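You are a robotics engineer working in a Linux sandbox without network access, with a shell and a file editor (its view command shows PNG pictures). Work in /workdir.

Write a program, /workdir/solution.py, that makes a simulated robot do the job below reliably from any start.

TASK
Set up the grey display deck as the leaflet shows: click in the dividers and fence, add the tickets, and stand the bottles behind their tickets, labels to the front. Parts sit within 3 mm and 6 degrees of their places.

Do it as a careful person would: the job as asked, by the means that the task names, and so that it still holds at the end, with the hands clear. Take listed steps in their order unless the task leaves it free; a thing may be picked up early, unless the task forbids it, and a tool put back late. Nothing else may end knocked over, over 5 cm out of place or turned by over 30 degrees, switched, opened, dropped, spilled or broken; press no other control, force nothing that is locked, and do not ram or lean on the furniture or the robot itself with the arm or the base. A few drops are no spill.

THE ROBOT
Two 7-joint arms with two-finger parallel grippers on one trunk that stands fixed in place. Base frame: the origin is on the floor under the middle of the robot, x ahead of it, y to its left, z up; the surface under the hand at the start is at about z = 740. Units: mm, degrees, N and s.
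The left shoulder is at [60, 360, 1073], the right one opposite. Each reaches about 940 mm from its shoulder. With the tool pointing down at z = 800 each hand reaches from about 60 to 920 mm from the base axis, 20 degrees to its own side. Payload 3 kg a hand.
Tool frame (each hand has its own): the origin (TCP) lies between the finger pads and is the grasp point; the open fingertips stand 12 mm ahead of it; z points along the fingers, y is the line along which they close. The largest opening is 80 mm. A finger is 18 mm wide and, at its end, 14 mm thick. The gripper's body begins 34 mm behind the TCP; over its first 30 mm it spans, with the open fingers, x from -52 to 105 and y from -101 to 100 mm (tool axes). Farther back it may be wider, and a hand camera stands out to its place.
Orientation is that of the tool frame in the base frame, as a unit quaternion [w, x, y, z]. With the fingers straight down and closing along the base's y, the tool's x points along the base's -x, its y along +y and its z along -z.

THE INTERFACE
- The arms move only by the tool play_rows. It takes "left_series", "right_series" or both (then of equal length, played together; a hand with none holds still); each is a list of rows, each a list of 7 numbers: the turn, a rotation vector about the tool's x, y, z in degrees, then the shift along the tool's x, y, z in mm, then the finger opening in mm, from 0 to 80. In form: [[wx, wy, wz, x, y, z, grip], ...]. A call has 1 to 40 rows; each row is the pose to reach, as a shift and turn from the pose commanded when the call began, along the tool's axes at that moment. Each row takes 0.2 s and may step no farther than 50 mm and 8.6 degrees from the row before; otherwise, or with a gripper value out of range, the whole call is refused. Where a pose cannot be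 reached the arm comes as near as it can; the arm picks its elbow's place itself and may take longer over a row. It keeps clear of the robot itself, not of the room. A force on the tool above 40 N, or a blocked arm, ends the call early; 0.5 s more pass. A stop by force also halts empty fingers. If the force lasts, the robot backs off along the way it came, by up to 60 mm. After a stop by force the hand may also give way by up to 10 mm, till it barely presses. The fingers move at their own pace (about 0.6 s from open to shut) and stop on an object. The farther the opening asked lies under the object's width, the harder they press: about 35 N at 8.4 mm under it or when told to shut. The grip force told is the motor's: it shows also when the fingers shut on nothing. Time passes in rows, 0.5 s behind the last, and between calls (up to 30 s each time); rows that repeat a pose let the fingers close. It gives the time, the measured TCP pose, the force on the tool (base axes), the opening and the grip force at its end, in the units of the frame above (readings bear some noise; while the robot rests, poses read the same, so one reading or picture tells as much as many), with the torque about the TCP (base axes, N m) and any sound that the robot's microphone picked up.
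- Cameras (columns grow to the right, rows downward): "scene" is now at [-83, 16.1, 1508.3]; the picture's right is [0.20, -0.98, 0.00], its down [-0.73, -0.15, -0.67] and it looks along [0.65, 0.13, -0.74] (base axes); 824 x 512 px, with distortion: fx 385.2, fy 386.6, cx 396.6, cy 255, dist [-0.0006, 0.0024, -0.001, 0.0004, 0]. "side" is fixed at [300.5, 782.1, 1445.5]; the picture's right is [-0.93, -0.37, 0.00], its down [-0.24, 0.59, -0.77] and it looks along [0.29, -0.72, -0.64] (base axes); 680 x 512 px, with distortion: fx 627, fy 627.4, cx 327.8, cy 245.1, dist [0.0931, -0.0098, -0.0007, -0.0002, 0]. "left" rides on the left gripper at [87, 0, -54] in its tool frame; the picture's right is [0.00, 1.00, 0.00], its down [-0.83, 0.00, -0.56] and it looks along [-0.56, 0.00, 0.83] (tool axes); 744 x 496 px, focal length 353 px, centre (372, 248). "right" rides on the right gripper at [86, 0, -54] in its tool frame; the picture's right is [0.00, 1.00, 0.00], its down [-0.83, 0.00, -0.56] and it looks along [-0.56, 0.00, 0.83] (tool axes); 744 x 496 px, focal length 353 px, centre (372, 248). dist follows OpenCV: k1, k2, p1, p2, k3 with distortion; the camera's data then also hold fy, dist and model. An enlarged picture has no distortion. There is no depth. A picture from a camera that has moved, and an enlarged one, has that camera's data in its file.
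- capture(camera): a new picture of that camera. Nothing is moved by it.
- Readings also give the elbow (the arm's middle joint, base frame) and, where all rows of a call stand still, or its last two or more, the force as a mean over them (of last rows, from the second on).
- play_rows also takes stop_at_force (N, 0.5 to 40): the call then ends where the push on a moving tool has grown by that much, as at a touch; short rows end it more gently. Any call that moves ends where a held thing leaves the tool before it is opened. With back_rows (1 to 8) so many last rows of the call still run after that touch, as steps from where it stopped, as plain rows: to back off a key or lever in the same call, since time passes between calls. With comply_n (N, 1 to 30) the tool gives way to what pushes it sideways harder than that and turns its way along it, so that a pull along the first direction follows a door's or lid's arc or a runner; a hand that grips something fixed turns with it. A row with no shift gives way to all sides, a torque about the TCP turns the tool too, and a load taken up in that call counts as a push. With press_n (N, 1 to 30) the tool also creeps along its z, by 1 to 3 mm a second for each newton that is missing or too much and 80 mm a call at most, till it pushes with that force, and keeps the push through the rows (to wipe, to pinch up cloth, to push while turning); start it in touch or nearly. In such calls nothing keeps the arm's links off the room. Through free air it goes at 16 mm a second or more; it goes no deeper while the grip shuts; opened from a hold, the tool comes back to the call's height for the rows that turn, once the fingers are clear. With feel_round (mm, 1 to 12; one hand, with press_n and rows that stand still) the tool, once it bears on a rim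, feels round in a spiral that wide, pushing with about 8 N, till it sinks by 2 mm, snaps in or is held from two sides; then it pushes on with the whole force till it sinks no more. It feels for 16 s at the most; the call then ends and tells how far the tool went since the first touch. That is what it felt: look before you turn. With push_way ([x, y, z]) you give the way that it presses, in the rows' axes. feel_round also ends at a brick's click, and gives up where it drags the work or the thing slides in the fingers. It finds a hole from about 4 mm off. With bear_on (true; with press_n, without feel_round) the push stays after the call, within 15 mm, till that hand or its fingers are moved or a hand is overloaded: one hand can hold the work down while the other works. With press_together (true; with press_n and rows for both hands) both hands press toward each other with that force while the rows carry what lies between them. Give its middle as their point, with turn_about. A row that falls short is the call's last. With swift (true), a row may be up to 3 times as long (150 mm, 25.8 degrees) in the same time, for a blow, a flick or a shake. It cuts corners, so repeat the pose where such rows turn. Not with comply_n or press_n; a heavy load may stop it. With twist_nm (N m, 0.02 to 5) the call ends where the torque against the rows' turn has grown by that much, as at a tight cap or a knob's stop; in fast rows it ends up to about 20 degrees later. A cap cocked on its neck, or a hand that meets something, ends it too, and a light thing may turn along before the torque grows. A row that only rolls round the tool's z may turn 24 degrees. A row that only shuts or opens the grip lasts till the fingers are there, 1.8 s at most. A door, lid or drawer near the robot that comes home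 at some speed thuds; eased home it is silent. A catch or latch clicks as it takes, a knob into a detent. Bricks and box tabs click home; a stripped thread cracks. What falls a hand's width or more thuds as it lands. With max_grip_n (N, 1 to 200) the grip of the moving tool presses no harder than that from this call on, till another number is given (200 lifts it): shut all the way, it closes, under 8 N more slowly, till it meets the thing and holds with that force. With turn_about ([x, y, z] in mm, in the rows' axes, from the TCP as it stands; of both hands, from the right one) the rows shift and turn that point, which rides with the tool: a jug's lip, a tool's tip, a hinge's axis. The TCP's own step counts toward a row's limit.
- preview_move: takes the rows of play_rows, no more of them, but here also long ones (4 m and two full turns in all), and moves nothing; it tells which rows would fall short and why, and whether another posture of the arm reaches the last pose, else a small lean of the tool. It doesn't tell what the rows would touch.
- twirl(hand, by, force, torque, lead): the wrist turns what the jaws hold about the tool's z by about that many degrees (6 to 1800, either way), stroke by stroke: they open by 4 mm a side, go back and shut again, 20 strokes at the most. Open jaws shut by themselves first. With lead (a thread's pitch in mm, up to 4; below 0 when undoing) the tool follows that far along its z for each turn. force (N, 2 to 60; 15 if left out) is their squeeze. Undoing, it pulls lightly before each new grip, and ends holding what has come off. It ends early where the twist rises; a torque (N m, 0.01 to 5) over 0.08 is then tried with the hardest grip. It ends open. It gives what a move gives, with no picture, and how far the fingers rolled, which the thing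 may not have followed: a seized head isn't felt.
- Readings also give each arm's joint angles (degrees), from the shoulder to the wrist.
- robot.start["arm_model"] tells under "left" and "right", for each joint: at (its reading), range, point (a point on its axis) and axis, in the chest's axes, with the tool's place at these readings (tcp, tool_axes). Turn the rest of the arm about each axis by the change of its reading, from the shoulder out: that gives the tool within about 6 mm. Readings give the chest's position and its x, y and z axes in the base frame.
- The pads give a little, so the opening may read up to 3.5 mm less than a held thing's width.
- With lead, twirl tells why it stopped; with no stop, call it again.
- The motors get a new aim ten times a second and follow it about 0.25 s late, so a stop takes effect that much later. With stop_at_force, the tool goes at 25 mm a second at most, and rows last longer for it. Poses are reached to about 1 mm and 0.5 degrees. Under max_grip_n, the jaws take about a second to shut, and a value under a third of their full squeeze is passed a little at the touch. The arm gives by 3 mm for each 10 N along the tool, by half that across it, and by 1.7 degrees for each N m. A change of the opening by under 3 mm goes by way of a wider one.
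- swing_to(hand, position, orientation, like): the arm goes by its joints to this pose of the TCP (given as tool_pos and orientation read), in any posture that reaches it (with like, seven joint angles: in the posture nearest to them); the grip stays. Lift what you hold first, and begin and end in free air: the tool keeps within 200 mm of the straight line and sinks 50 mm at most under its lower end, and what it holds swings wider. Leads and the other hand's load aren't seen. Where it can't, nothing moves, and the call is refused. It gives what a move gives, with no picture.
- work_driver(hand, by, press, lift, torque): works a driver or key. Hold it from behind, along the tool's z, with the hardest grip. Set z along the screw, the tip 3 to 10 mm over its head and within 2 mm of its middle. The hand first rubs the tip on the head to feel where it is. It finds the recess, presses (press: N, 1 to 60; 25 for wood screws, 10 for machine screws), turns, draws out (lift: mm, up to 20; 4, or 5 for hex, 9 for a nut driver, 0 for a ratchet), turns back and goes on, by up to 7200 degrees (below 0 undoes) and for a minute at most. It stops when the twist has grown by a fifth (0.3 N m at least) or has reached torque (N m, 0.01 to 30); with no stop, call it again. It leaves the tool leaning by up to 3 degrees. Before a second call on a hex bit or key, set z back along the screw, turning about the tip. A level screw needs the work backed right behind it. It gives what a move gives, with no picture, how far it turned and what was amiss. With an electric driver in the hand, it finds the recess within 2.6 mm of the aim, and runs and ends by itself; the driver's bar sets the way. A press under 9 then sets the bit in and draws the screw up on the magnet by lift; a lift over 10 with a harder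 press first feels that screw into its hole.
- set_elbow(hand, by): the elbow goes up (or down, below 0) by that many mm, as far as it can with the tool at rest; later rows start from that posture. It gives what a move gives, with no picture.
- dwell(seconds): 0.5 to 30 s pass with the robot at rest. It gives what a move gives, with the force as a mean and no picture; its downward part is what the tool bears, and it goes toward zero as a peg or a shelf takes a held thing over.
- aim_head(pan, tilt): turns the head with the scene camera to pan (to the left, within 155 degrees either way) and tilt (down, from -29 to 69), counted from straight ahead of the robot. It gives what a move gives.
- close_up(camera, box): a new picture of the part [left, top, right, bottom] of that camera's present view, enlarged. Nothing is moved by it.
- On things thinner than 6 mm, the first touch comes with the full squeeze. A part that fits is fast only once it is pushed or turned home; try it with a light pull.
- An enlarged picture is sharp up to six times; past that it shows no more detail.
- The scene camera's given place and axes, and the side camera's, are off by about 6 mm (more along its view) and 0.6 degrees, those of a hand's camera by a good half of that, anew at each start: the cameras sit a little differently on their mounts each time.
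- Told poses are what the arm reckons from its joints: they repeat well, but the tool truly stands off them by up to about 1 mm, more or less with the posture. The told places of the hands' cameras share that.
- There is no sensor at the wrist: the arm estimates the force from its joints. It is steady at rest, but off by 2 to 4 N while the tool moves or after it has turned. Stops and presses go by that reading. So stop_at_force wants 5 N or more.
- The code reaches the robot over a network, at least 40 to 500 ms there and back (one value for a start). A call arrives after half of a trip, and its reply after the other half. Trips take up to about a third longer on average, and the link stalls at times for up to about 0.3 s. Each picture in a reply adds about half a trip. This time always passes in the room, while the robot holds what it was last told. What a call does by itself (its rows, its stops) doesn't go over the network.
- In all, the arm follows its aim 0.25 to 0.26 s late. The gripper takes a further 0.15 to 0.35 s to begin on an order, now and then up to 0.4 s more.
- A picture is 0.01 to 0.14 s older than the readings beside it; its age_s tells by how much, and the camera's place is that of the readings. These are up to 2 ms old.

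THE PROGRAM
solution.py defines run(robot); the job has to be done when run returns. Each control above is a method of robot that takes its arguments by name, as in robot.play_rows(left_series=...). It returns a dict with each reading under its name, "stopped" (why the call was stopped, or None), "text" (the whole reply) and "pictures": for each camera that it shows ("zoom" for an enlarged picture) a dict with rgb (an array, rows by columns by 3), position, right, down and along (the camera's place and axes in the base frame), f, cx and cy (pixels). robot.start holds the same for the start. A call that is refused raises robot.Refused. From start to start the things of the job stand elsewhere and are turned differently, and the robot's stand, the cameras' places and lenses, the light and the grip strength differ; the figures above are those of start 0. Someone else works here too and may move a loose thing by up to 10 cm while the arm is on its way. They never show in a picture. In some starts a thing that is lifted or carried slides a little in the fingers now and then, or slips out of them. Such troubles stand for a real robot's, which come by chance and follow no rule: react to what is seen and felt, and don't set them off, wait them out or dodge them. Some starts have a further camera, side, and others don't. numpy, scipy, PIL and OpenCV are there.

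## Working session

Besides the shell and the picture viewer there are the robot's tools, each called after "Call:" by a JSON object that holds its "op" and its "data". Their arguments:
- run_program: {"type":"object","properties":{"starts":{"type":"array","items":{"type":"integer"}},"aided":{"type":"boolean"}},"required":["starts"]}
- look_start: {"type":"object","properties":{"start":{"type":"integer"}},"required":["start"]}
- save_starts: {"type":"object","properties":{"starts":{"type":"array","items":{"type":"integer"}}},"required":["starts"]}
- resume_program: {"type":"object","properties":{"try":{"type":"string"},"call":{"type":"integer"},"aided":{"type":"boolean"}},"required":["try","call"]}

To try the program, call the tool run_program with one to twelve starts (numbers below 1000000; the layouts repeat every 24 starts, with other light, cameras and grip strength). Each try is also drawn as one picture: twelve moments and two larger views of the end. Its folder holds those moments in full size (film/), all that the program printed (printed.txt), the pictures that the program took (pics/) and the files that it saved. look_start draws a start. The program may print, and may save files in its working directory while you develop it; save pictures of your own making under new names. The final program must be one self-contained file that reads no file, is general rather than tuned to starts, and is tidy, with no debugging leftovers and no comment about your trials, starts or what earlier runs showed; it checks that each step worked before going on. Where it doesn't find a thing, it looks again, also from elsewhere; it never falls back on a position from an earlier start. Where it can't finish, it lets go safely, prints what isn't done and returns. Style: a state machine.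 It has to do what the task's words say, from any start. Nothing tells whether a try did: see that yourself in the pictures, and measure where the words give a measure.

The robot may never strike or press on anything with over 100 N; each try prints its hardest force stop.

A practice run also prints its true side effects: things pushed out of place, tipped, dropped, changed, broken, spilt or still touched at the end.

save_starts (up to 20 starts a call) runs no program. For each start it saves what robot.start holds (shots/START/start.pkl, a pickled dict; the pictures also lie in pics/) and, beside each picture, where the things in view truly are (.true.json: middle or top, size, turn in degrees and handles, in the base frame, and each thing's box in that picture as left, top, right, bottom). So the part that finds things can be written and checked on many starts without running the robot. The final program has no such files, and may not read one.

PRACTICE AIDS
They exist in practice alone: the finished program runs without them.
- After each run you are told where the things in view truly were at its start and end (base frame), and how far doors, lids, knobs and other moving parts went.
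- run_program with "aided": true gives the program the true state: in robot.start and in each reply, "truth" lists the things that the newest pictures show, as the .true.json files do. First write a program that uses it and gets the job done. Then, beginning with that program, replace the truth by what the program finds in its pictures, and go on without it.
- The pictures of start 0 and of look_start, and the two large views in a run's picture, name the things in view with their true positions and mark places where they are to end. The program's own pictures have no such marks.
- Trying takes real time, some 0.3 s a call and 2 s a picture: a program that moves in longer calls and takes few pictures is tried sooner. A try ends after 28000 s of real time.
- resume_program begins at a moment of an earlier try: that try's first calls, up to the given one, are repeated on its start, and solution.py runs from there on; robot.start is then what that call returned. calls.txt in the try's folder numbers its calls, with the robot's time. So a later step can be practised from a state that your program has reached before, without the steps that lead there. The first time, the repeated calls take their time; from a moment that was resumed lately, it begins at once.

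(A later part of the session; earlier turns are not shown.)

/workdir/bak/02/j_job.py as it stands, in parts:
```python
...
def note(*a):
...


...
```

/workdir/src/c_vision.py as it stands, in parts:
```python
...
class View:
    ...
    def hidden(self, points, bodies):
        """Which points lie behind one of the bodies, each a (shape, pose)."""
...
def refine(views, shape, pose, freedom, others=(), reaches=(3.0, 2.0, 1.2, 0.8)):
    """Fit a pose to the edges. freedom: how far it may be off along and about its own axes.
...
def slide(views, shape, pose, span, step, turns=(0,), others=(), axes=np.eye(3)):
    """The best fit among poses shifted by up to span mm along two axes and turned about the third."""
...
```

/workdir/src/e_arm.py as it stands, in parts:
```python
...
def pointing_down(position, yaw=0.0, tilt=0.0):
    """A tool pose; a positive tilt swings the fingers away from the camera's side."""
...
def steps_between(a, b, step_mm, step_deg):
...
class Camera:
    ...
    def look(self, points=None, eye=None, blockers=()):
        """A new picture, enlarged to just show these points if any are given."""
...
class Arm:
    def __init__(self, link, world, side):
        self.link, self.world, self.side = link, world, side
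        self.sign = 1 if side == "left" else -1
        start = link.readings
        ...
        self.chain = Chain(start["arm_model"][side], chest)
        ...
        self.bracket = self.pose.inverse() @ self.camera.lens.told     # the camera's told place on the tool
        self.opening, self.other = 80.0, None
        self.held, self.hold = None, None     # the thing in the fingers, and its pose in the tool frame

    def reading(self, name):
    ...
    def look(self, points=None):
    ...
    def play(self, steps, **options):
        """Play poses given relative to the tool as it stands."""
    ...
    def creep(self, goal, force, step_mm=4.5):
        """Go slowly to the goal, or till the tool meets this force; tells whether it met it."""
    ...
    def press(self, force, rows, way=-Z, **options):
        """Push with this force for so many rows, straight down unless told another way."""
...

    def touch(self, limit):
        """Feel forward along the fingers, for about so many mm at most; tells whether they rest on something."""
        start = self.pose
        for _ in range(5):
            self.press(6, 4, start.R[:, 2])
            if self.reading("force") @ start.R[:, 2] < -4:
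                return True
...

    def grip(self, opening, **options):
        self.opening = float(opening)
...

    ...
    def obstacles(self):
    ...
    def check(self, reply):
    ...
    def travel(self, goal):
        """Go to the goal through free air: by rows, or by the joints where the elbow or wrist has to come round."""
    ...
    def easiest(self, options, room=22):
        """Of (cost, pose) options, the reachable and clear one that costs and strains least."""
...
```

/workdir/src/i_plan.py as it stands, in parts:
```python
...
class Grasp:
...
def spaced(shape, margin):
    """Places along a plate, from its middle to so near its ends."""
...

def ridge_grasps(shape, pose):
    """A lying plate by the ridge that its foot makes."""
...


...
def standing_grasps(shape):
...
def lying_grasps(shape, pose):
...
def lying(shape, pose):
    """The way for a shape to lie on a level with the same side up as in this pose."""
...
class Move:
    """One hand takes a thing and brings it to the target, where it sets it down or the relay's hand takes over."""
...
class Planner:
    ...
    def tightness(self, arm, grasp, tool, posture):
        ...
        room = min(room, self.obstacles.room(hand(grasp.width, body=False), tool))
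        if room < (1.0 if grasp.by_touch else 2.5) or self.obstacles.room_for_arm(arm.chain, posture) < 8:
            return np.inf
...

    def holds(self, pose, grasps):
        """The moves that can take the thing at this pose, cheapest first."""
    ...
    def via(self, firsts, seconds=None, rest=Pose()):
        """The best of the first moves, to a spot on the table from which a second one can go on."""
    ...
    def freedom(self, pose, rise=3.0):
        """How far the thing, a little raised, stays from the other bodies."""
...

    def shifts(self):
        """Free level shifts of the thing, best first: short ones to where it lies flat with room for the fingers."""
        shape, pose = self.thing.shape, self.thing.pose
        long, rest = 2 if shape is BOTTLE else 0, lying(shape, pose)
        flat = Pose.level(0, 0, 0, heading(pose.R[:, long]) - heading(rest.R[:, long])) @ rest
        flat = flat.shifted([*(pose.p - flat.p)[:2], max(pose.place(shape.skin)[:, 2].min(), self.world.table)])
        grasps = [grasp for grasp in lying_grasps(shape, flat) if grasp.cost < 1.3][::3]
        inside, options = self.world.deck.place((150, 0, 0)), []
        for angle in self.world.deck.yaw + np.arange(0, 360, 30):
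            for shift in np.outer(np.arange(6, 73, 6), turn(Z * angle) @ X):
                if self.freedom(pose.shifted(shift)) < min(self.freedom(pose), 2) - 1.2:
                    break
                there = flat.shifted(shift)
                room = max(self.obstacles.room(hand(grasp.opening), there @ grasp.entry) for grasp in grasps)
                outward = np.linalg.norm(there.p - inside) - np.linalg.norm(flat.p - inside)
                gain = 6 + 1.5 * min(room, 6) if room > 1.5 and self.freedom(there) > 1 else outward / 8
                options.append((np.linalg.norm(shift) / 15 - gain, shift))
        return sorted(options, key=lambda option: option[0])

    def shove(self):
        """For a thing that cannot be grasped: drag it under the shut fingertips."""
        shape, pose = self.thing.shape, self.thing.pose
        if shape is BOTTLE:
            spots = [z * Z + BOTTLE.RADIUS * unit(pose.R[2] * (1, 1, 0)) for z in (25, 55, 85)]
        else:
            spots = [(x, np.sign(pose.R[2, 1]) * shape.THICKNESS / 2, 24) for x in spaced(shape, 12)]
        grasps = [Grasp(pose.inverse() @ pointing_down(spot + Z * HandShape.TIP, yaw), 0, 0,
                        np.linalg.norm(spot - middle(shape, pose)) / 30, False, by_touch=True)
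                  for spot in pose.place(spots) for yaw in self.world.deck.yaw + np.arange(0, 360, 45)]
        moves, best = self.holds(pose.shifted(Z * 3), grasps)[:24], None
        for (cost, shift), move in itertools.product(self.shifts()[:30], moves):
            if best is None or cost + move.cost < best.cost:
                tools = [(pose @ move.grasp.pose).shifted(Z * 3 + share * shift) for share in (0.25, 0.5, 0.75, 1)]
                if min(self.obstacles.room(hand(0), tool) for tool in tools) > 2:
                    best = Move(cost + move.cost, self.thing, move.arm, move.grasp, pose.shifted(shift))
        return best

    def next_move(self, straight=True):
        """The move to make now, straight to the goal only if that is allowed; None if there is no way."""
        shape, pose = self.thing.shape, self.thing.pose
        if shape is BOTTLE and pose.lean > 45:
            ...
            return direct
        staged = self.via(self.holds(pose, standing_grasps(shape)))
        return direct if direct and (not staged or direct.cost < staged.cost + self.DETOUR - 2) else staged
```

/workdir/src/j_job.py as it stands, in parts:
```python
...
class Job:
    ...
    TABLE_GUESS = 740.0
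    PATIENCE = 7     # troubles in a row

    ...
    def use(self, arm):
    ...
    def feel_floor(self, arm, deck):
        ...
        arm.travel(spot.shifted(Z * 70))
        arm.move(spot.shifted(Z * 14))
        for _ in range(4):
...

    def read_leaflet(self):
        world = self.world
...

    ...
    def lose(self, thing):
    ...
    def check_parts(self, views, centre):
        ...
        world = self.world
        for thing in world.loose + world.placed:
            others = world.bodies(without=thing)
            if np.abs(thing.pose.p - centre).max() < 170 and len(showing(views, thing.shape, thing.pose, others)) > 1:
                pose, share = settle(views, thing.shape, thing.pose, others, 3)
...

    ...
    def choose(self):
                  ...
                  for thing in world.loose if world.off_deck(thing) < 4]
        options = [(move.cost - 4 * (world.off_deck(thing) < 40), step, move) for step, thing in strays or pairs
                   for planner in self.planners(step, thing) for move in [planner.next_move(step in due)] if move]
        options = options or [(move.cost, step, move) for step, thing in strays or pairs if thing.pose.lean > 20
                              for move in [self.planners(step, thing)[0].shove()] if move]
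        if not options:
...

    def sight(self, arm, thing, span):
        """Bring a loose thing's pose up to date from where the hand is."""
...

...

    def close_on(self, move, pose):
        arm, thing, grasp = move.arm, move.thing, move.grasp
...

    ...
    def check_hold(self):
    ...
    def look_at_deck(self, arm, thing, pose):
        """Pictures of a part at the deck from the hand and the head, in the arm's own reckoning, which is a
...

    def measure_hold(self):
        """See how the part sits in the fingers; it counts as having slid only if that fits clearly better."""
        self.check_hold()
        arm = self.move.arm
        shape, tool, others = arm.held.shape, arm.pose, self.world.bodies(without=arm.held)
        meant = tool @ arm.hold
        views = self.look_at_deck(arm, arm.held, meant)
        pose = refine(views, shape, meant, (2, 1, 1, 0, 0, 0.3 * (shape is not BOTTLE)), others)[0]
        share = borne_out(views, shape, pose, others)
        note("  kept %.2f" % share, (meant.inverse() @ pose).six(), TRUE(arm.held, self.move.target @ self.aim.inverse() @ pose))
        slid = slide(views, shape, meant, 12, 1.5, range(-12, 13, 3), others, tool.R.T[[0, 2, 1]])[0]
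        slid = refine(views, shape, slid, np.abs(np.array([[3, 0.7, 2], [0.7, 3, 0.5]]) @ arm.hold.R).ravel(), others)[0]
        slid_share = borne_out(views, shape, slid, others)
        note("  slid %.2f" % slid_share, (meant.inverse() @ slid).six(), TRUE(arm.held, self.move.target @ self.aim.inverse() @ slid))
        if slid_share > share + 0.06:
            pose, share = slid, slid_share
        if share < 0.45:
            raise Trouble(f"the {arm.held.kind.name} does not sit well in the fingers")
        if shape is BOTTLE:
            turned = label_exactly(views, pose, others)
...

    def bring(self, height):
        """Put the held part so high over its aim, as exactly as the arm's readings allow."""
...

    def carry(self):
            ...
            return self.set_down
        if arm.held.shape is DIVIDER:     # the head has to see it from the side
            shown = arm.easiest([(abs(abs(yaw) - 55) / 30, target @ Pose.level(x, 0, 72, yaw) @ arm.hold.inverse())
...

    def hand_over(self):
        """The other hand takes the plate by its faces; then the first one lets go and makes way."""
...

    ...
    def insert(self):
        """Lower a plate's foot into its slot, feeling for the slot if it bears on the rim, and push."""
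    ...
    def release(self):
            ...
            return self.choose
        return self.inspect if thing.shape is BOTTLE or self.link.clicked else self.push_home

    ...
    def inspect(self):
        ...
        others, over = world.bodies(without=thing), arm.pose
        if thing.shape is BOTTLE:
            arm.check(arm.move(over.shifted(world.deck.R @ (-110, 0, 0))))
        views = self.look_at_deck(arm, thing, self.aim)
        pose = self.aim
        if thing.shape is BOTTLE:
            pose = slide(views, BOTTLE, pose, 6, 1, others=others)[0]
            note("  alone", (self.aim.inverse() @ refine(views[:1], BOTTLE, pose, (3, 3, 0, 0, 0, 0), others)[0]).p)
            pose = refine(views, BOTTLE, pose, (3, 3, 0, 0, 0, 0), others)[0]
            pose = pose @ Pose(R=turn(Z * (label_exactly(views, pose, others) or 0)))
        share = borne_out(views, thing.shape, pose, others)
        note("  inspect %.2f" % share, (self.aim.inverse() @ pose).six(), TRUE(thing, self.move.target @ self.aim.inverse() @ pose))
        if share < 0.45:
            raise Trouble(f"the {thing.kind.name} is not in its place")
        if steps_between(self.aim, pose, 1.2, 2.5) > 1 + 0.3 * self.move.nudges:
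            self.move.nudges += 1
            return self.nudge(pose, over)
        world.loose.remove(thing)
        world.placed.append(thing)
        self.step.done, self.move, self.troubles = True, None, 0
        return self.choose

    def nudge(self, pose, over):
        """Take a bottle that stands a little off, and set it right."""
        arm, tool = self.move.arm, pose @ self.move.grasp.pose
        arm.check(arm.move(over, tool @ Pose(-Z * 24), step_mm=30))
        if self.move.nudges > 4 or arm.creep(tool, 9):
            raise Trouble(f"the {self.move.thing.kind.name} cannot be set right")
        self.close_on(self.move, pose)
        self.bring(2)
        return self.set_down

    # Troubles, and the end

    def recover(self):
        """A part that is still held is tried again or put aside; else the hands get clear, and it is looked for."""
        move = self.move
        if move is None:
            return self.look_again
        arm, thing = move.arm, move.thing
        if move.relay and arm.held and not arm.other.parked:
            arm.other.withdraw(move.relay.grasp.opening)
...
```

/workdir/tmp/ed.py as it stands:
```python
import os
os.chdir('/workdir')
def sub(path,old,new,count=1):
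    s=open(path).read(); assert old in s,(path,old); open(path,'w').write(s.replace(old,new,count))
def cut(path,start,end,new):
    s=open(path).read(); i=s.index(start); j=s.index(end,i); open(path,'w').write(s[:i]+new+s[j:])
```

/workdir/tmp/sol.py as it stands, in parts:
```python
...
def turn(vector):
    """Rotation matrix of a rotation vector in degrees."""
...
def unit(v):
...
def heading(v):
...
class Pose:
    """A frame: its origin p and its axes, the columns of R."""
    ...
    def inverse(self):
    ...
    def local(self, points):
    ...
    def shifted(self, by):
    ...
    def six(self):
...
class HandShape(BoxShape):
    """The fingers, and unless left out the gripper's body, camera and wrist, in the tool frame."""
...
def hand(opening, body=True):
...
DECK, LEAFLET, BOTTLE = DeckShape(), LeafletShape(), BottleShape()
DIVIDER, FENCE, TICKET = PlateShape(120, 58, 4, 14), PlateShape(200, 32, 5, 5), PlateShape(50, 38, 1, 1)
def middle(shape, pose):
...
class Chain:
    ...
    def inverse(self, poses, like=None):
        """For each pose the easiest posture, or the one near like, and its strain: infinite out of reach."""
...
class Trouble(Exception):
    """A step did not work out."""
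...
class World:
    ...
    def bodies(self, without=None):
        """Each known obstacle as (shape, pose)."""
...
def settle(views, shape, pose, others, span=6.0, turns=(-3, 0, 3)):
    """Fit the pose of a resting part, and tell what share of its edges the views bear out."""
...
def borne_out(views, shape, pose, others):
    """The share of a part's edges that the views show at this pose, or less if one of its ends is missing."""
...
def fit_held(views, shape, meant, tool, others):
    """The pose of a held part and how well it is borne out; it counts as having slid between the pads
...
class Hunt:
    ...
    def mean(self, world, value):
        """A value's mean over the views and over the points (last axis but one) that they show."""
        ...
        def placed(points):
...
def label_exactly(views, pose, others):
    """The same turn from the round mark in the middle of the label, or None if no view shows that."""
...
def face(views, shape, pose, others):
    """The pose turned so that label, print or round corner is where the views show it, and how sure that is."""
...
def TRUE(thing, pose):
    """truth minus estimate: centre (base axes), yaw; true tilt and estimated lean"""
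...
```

```bash
cd /workdir && python3 - <<'EOF'
import sys; sys.path.insert(0,'tmp')
from ed import *
# --- touch
cut('src/e_arm.py','    def touch(','    def grip(','''    def touch(self, limit):
        """Feel forward along the fingers, for so many mm at most; tells whether they met something."""
        self.idle_push = -self.reading("force") @ self.pose.R[:, 2]
        return self.creep(self.pose @ Pose(Z * limit), 6, 0.8)

''')
sub('src/e_arm.py','''        self.opening, self.other = 80.0, None
''','''        self.opening, self.other = 80.0, None
        self.idle_push = 0.0                  # what the force read along the fingers just before the last touch
''')
cut('src/j_job.py','        arm.move(spot.shifted(Z * 14))','    def read_leaflet','''        arm.move(spot.shifted(Z * 12))
        touched = arm.touch(24)
        if touched:
            arm.press(max(8 + arm.idle_push, 4), 5)
        floor = arm.pose.p[2] - HandShape.TIP - 0.3
        note("floor", floor, deck.p[2], arm.idle_push, arm.reading("force"))
        arm.move(spot.shifted(Z * 70))
        if not touched or abs(floor - deck.p[2]) > 9:
            raise Trouble("the fingers did not find the deck's floor")
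        return floor

''')
cut('src/j_job.py','    def sight(','    def close_on','''    def sight(self, arm, thing, span, earlier=()):
        """Bring a loose thing's pose up to date from where the hand is."""
        views, others = [arm.look(), *earlier], self.world.bodies(without=thing)
        pose, _ = settle(views, thing.shape, thing.pose, others, span)
        share = borne_out(views[:1], thing.shape, pose, others)
        note(" sight %.2f" % share, (thing.pose.inverse() @ pose).six(), TRUE(thing, pose))
        if share < 0.45:
            raise Trouble(f"the {thing.kind.name} is not where it was")
        thing.pose = pose
        return views

    def approach(self):
        """Look at the part from over it, and bring the open fingers round it."""
        arm, thing, grasp = self.use(self.move.arm), self.move.thing, self.move.grasp
        arm.opening = grasp.opening
        extent = np.ptp(thing.pose.place(thing.shape.skin)[:, :2], axis=0).max()
        arm.travel(thing.pose @ grasp.entry @ Pose(-Z * (60 + extent / 3)))
        views = self.sight(arm, thing, 10)
        arm.move(thing.pose @ grasp.entry @ Pose(-Z * (22 + grasp.width / 3)))
        self.sight(arm, thing, 3, views)
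        entry = thing.pose @ grasp.entry
        if not grasp.by_touch:
            if arm.creep(entry, 9):
                raise Trouble(f"the fingers met something on their way round the {thing.kind.name}")
            return self.take
        touched = arm.creep(entry @ Pose(-Z * 8), 9) or arm.touch(20)
        deeper = entry.local(arm.pose.p)[2]
        note(" touched", touched, "%.1f" % deeper, arm.reading("force"))
        if not touched or grasp.width and deeper < -6:
            raise Trouble(f"the fingertips did not come to rest on the {thing.kind.name}")
        thing.pose = thing.pose.shifted(entry.R[:, 2] * deeper)
        return self.take if grasp.width else self.drag

    def drag(self):
        arm, thing, target = self.move.arm, self.move.thing, self.move.target
        shift = (target.p - thing.pose.p) * (1, 1, 0)
        count = int(np.linalg.norm(shift) / 3) + 1
        rows = [Pose()] * 3 + [Pose(shift @ arm.pose.R * (i + 1) / count) for i in range(count)]
        reply = arm.play(rows, press_n=max(8 + arm.idle_push, 4), stop_at_force=18)
        note(" dragged", shift, reply["stopped"], arm.reading("force"))
        arm.move(arm.pose.shifted(Z * 40), step_mm=20)
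        self.last_seen, self.move = middle(thing.shape, target), None
        self.troubles += 1
        self.lose(thing)
        return self.look_again if self.troubles <= self.PATIENCE else self.give_up

''')
sub('src/j_job.py','PATIENCE = 7 ','PATIENCE = 14')
cut('src/j_job.py','    def measure_hold','    def bring','''    def measure_hold(self):
        """See how the part sits in the fingers."""
        self.check_hold()
        arm = self.move.arm
        shape, tool, others = arm.held.shape, arm.pose, self.world.bodies(without=arm.held)
        views = self.look_at_deck(arm, arm.held, tool @ arm.hold)
        pose, share = fit_held(views, shape, tool @ arm.hold, tool, others)
        note("  kept %.2f" % share, ((tool @ arm.hold).inverse() @ pose).six(), TRUE(arm.held, self.move.target @ self.aim.inverse() @ pose))
        if share < 0.45:
            raise Trouble(f"the {arm.held.kind.name} does not sit well in the fingers")
        if shape is BOTTLE:
            turned = label_exactly(views, pose, others)
            note("  label", turned)
            if turned is None:
                raise Trouble("the label is not to be seen")
            pose = pose @ Pose(R=turn(Z * turned))
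        arm.hold = tool.inverse() @ pose

''')
cut('src/j_job.py','        if arm.held.shape is DIVIDER:     # the head','    def hand_over','''        return self.show if arm.held.shape in (DIVIDER, TICKET) else self.hover

    def show(self):
        """The hand's camera sees a held plate only edgewise: turn it over the deck so that the head sees its face."""
        arm, shape, head, options = self.move.arm, self.move.thing.shape, self.head.lens, []
        places = [(30, 0, 72), (60, 0, 72)] if shape is DIVIDER else [(0, -10, 52)]
        for place, yaw in itertools.product(places, (30, 45, 60, 75, -30, -45, -60, -75)):
            pose = self.move.target @ Pose.level(*place, yaw)
            tool = pose @ arm.hold.inverse()
            shown = 1 - head.hidden(pose.place(shape.skin), [(hand(arm.gap), tool)]).mean()
            square = abs(unit(head.pose.p - pose.p) @ pose.R[:, 1])
            options.append((5 * (1 - shown) + 3 * max(0.5 - square, 0) + abs(yaw) / 100, tool))
        tool = arm.easiest(options, room=8)
        if tool is not None:
            arm.travel(tool)
            self.measure_hold()
        return self.hover

    def hover(self):
        arm = self.move.arm
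        rise = {BOTTLE: (-8, 0, 64), DIVIDER: (-8, 0, 40)}.get(arm.held.shape, (0, 0, 26))
        arm.travel(self.move.target.shifted(self.world.deck.R @ rise) @ arm.hold.inverse())
        if arm.held.shape in (BOTTLE, FENCE):
            self.measure_hold()
        return self.align

''')
cut('src/j_job.py','        return self.inspect if thing.shape is BOTTLE or self.link.clicked','    # Troubles, and the end','''        if thing.shape is BOTTLE:
            return self.inspect_bottle
        return self.inspect_plate if self.link.clicked else self.push_home

    def push_home(self):
        """Press on the plate's top edge with the shut fingers; where they stop tells whether it is down."""
        arm, shape = self.move.arm, self.move.thing.shape
        tips = Pose(self.aim.place(Z * shape.height), arm.pose.R)
        tips = tips.shifted(tips.p - tips.place(Z * HandShape.TIP) + Z * 9 * abs(tips.R[2, 0]))
        arm.opening = 0.0
        arm.check(arm.move(tips.shifted(Z * 30), tips.shifted(Z * 9), step_mm=20))
        for force in (16, 30):
            arm.press(force, 9)
            proud = arm.pose.p[2] - tips.p[2]
            note("  pushed", "%.1f" % proud, arm.reading("force"), self.link.clicked)
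            if proud < 0.8 and (self.link.clicked or shape is TICKET):
                break
        arm.move(tips.shifted(Z * 45), step_mm=20)
        if not -3 < proud < 1.6:
            raise Trouble(f"the {self.move.thing.kind.name} is not down in its slot")
        return self.inspect_plate

    def inspect_plate(self):
        """See from the side that the plate sits level in its slot and faces the right way."""
        arm, thing, world = self.move.arm, self.move.thing, self.world
        others = world.bodies(without=thing)
        vantage = arm.vantage(middle(thing.shape, thing.pose), 190, world.deck.yaw + np.array([45, -45]))
        if vantage is not None:
            arm.travel(vantage)
        views = self.look_at_deck(arm, thing, self.aim)
        pose, share = fit_held(views, thing.shape, self.aim, self.aim @ pointing_down(Z), others)
        faced, sure = face(views, thing.shape, pose, others)
        note("  inspect %.2f" % share, (self.aim.inverse() @ faced).six(), "%.1f" % sure, TRUE(thing, self.move.target @ self.aim.inverse() @ pose))
        if share < 0.45 or steps_between(self.aim, faced if sure > 0.3 else pose, 2.8, 3) > 1:
            raise Trouble(f"the {thing.kind.name} does not sit right")
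        return self.tick_off

    def inspect_bottle(self):
        """See from the front that the bottle stands on its place, label to the front."""
        arm, thing, world = self.move.arm, self.move.thing, self.world
        others = world.bodies(without=thing)
        arm.check(arm.move(arm.pose.shifted(world.deck.R @ (-110, 0, 0))))
        views = self.look_at_deck(arm, thing, self.aim)
        pose = slide(views, BOTTLE, self.aim, 6, 1, others=others)[0]
        pose = refine(views, BOTTLE, pose, (3, 3, 0, 0, 0, 0), others)[0]
        pose = pose @ Pose(R=turn(Z * (label_exactly(views, pose, others) or 0)))
        share = borne_out(views, thing.shape, pose, others)
        note("  inspect %.2f" % share, (self.aim.inverse() @ pose).six(), TRUE(thing, self.move.target @ self.aim.inverse() @ pose))
        if share < 0.45:
            raise Trouble(f"the {thing.kind.name} is not in its place")
        if steps_between(self.aim, pose, 1.2, 2.5) < 1 + 0.3 * self.move.nudges:
            return self.tick_off
        thing.pose = pose
        return self.nudge

    def nudge(self):
        """Take a bottle that stands a little off, and set it right."""
        move = self.move
        arm, tool = move.arm, move.thing.pose @ move.grasp.pose
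        move.nudges += 1
        arm.check(arm.move(tool @ Pose(-Z * 45), tool @ Pose(-Z * 24), step_mm=30))
        if move.nudges > 4 or arm.creep(tool, 9):
            raise Trouble(f"the {move.thing.kind.name} cannot be set right")
        self.close_on(move, move.thing.pose)
        self.bring(2)
        return self.set_down

    def tick_off(self):
        self.world.loose.remove(self.move.thing)
        self.world.placed.append(self.move.thing)
        self.step.done, self.move, self.troubles = True, None, 0
        return self.choose

''')
sub('src/j_job.py','''        for thing in world.loose + world.placed:
            others = world.bodies(without=thing)
''','''        for thing in world.loose + [thing for thing in world.placed if thing.shape not in (DIVIDER, FENCE)]:
            others = world.bodies(without=thing)
''')
# --- tight grasps, shove
sub('src/i_plan.py','''def ridge_grasps(''','''def tight_grasps(shape):
    """For a standing plate with little room round it: narrow or slanting on its faces, or a short one by its ends."""
    grasps = [Grasp(pointing_down((x, 0, shape.height - depth), yaw, tilt), shape.THICKNESS, 5 + abs(skew) / 3,
                    2 + abs(x) / 40 + abs(tilt) / 20 + abs(skew) / 10 + (6 - depth) / 6, True, skew)
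              for x, depth, yaw, tilt, skew in
              itertools.product(spaced(shape, 2), (6, -2), (0, 180), (0, 20, -20), (0, 15, -15))]
    return grasps + [Grasp(pointing_down((0, 0, shape.height - depth), yaw, tilt), shape.length, 10,
                           2 + abs(tilt) / 20 + (6 - depth) / 6, False)
                     for depth, yaw, tilt in itertools.product((6, 0), (90, -90), (0, 20, -20)) if shape.length < 60]


def ridge_grasps(''')
sub('src/i_plan.py','''        if room < (1.0 if grasp.by_touch else 2.5) or''','''        if room < (1.0 if grasp.by_touch else min(grasp.slack / 4, 2.5)) or''')
cut('src/i_plan.py','    def shifts(','    def next_move','''    def shifts(self):
        """Free level shifts of the thing, best first: short ones to where it rests with room for the fingers."""
        shape, pose = self.thing.shape, self.thing.pose
        if pose.lean < 5:
            rested, grasps = pose, standing_grasps(shape)
        else:
            long, rest = 2 if shape is BOTTLE else 0, lying(shape, pose)
            rested = Pose.level(0, 0, 0, heading(pose.R[:, long]) - heading(rest.R[:, long])) @ rest
            level = max(pose.place(shape.skin)[:, 2].min(), self.world.table)
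            rested = rested.shifted([*(pose.p - rested.p)[:2], level])
            grasps = lying_grasps(shape, rested)
        grasps = [grasp for grasp in grasps if grasp.cost < 1.3][::3]
        inside, options = self.world.deck.place((150, 0, 0)), []
        for angle in self.world.deck.yaw + np.arange(0, 360, 30):
            for shift in np.outer(np.arange(8, 81, 8), turn(Z * angle) @ X):
                if self.freedom(pose.shifted(shift)) < min(self.freedom(pose), 2) - 1.2:
                    break
                there = rested.shifted(shift)
                room = max(self.obstacles.room(hand(grasp.opening), there @ grasp.entry) for grasp in grasps)
                outward = np.linalg.norm(there.p - inside) - np.linalg.norm(rested.p - inside)
                gain = 6 + 1.5 * min(room, 6) if room > 1.5 and self.freedom(there) > 1 else outward / 8
                options.append((np.linalg.norm(shift) / 15 - gain - min(self.freedom(there), 20) / 8, shift))
        return sorted(options, key=lambda option: option[0])

    def shove(self):
        """For a thing that cannot be grasped: drag it under the shut fingertips."""
        shape, pose = self.thing.shape, self.thing.pose
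        if shape is BOTTLE:
            spots = [z * Z + BOTTLE.RADIUS * unit(pose.R[2] * (1, 1, 0)) for z in (25, 55, 85)]
        else:
            spots = [(x, np.sign(pose.R[2, 1]) * shape.THICKNESS / 2, 24) for x in spaced(shape, 12)]
        spots, skin = pose.place(spots), pose.place(shape.skin)
        for spot in spots:
            spot[2] = skin[np.linalg.norm((skin - spot)[:, :2], axis=1) < 12, 2].max(initial=spot[2])
        grasps = [Grasp(pose.inverse() @ pointing_down(spot + Z * HandShape.TIP, yaw), 0, 0,
                        np.linalg.norm((spot - middle(shape, pose))[:2]) / 30, False, by_touch=True)
                  for spot in spots for yaw in self.world.deck.yaw + np.arange(0, 360, 45)]
        moves, best = self.holds(pose.shifted(Z * 3), grasps)[:24], None
        for (cost, shift), move in itertools.product(self.shifts()[:30], moves):
            if best is None or cost + move.cost < best.cost:
                tools = [(pose @ move.grasp.pose).shifted(Z * 3 + share * shift) for share in (0.25, 0.5, 0.75, 1)]
                if min(self.obstacles.room(hand(0), tool) for tool in tools) > 2:
                    best = Move(cost + move.cost, self.thing, move.arm, move.grasp, pose.shifted(shift))
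        return best

''')
sub('src/i_plan.py','''        staged = self.via(self.holds(pose, standing_grasps(shape)))
''','''        staged = self.via(self.holds(pose, standing_grasps(shape)))
        if not (direct or staged or shape is BOTTLE):
            return self.via(self.holds(pose, tight_grasps(shape)))
''')
sub('src/j_job.py','''for step, thing in strays or pairs if thing.pose.lean > 20
''','''for step, thing in strays or pairs
''')
EOF
echo 14 > tmp/patience.txt; ./build.sh tmp/exp_drop.py && cd tmp && python3 t_rec.py ../runs/020_start14/cases/{472,278,402,420}.pkl ../runs/020_start12/cases/257.pkl ../runs/020_start13/cases/228.pkl | cut -c1-200
```

```text
_start14/cases/472.pkl whitener ticket [579.67 -83.78 758.8 ] 0.0 3.4s
   left cost 5.7 g[-15.   0.  32.] skew 0 slack 5 tilt 0 -> [518. -35. 740.] by [-62.  49.   0.] yaw -144 lean 0
_start14/cases/278.pkl fence [ 687.35 -100.81  754.18] 147.3 3.7s
   right cost -15.4 g[-0.03 20.57 -4.9 ] skew 0.0 slack 0 tilt 0 -> [ 675. -112.  768.] by [-21. -12.   0.] yaw -82 lean 147
_start14/cases/402.pkl whitener ticket [667.89  78.92 753.33] 59.5 3.4s
   left cost -14.4 g[-0.1  12.33 30.1 ] skew 0.0 slack 0 tilt 0 -> [628.  74. 744.] by [-24.   0.   0.] yaw 107 lean 59
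_start14/cases/420.pkl whitener ticket [662.67  77.55 744.29] 97.6 2.3s
   left cost -15.3 g[  0.   -13.89  22.41] skew 0.0 slack 0 tilt 0 -> [630.  83. 747.] by [-14.   8.   0.] yaw -81 lean 98
_start12/cases/257.pkl rose ticket [568.53  -5.94 758.6 ] 0.0 4.8s
   left cost 6.1 g[ 0.  0. 32.] skew 0.0 slack 10 tilt 0 -> [523. -86. 740.] by [-46. -80.   0.] yaw -24 lean 0
_start13/cases/228.pkl fence [614.2    3.42 743.81] 99.5 5.3s
   left cost -11.2 g[ 0.   13.84 22.03] skew 0.0 slack 0 tilt 0 -> [616.  12. 746.] by [-14.   8.   0.] yaw -88 lean 99
```

```bash
cd /workdir && ls && wc -l src/* && cat tmp/drops.txt tmp/patience.txt && cat build.sh && ls runs | tail -5
```

```text
bak
build.sh
pics
runs
shots
solution.py
src
start0
tmp
    96 src/a_geometry.py
   230 src/b_shapes.py
   208 src/c_vision.py
    48 src/cc_colours.py
    74 src/d_kinematics.py
   105 src/dd_world.py
   266 src/e_arm.py
    93 src/f_find.py
   160 src/g_search.py
   116 src/gg_hunt.py
    86 src/h_facing.py
   331 src/i_plan.py
   592 src/j_job.py
  2405 total
1 0 2
14
#!/bin/bash
# build.sh         : src/*.py + dev harness (trace.txt, log.txt, states/) -> solution.py, tmp/sol.py
# build.sh FILE    : ... + FILE after the harness
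# build.sh final   : src/*.py with note(...) lines stripped -> solution.py
cd /workdir
if [ "$1" = final ]; then cat $(LC_ALL=C ls src/*.py) | grep -v '^ *note(' > solution.py
else cat $(LC_ALL=C ls src/*.py) tmp/dev.py $1 > solution.py; (cat $(LC_ALL=C ls src/*.py) tmp/dev.py; echo 'def note(*a): print(*a) if VERBOSE else None'; echo 'VERBOSE = []') > tmp/sol.py; fi
020_start12
020_start13
020_start14
020_start15
020_start16
```

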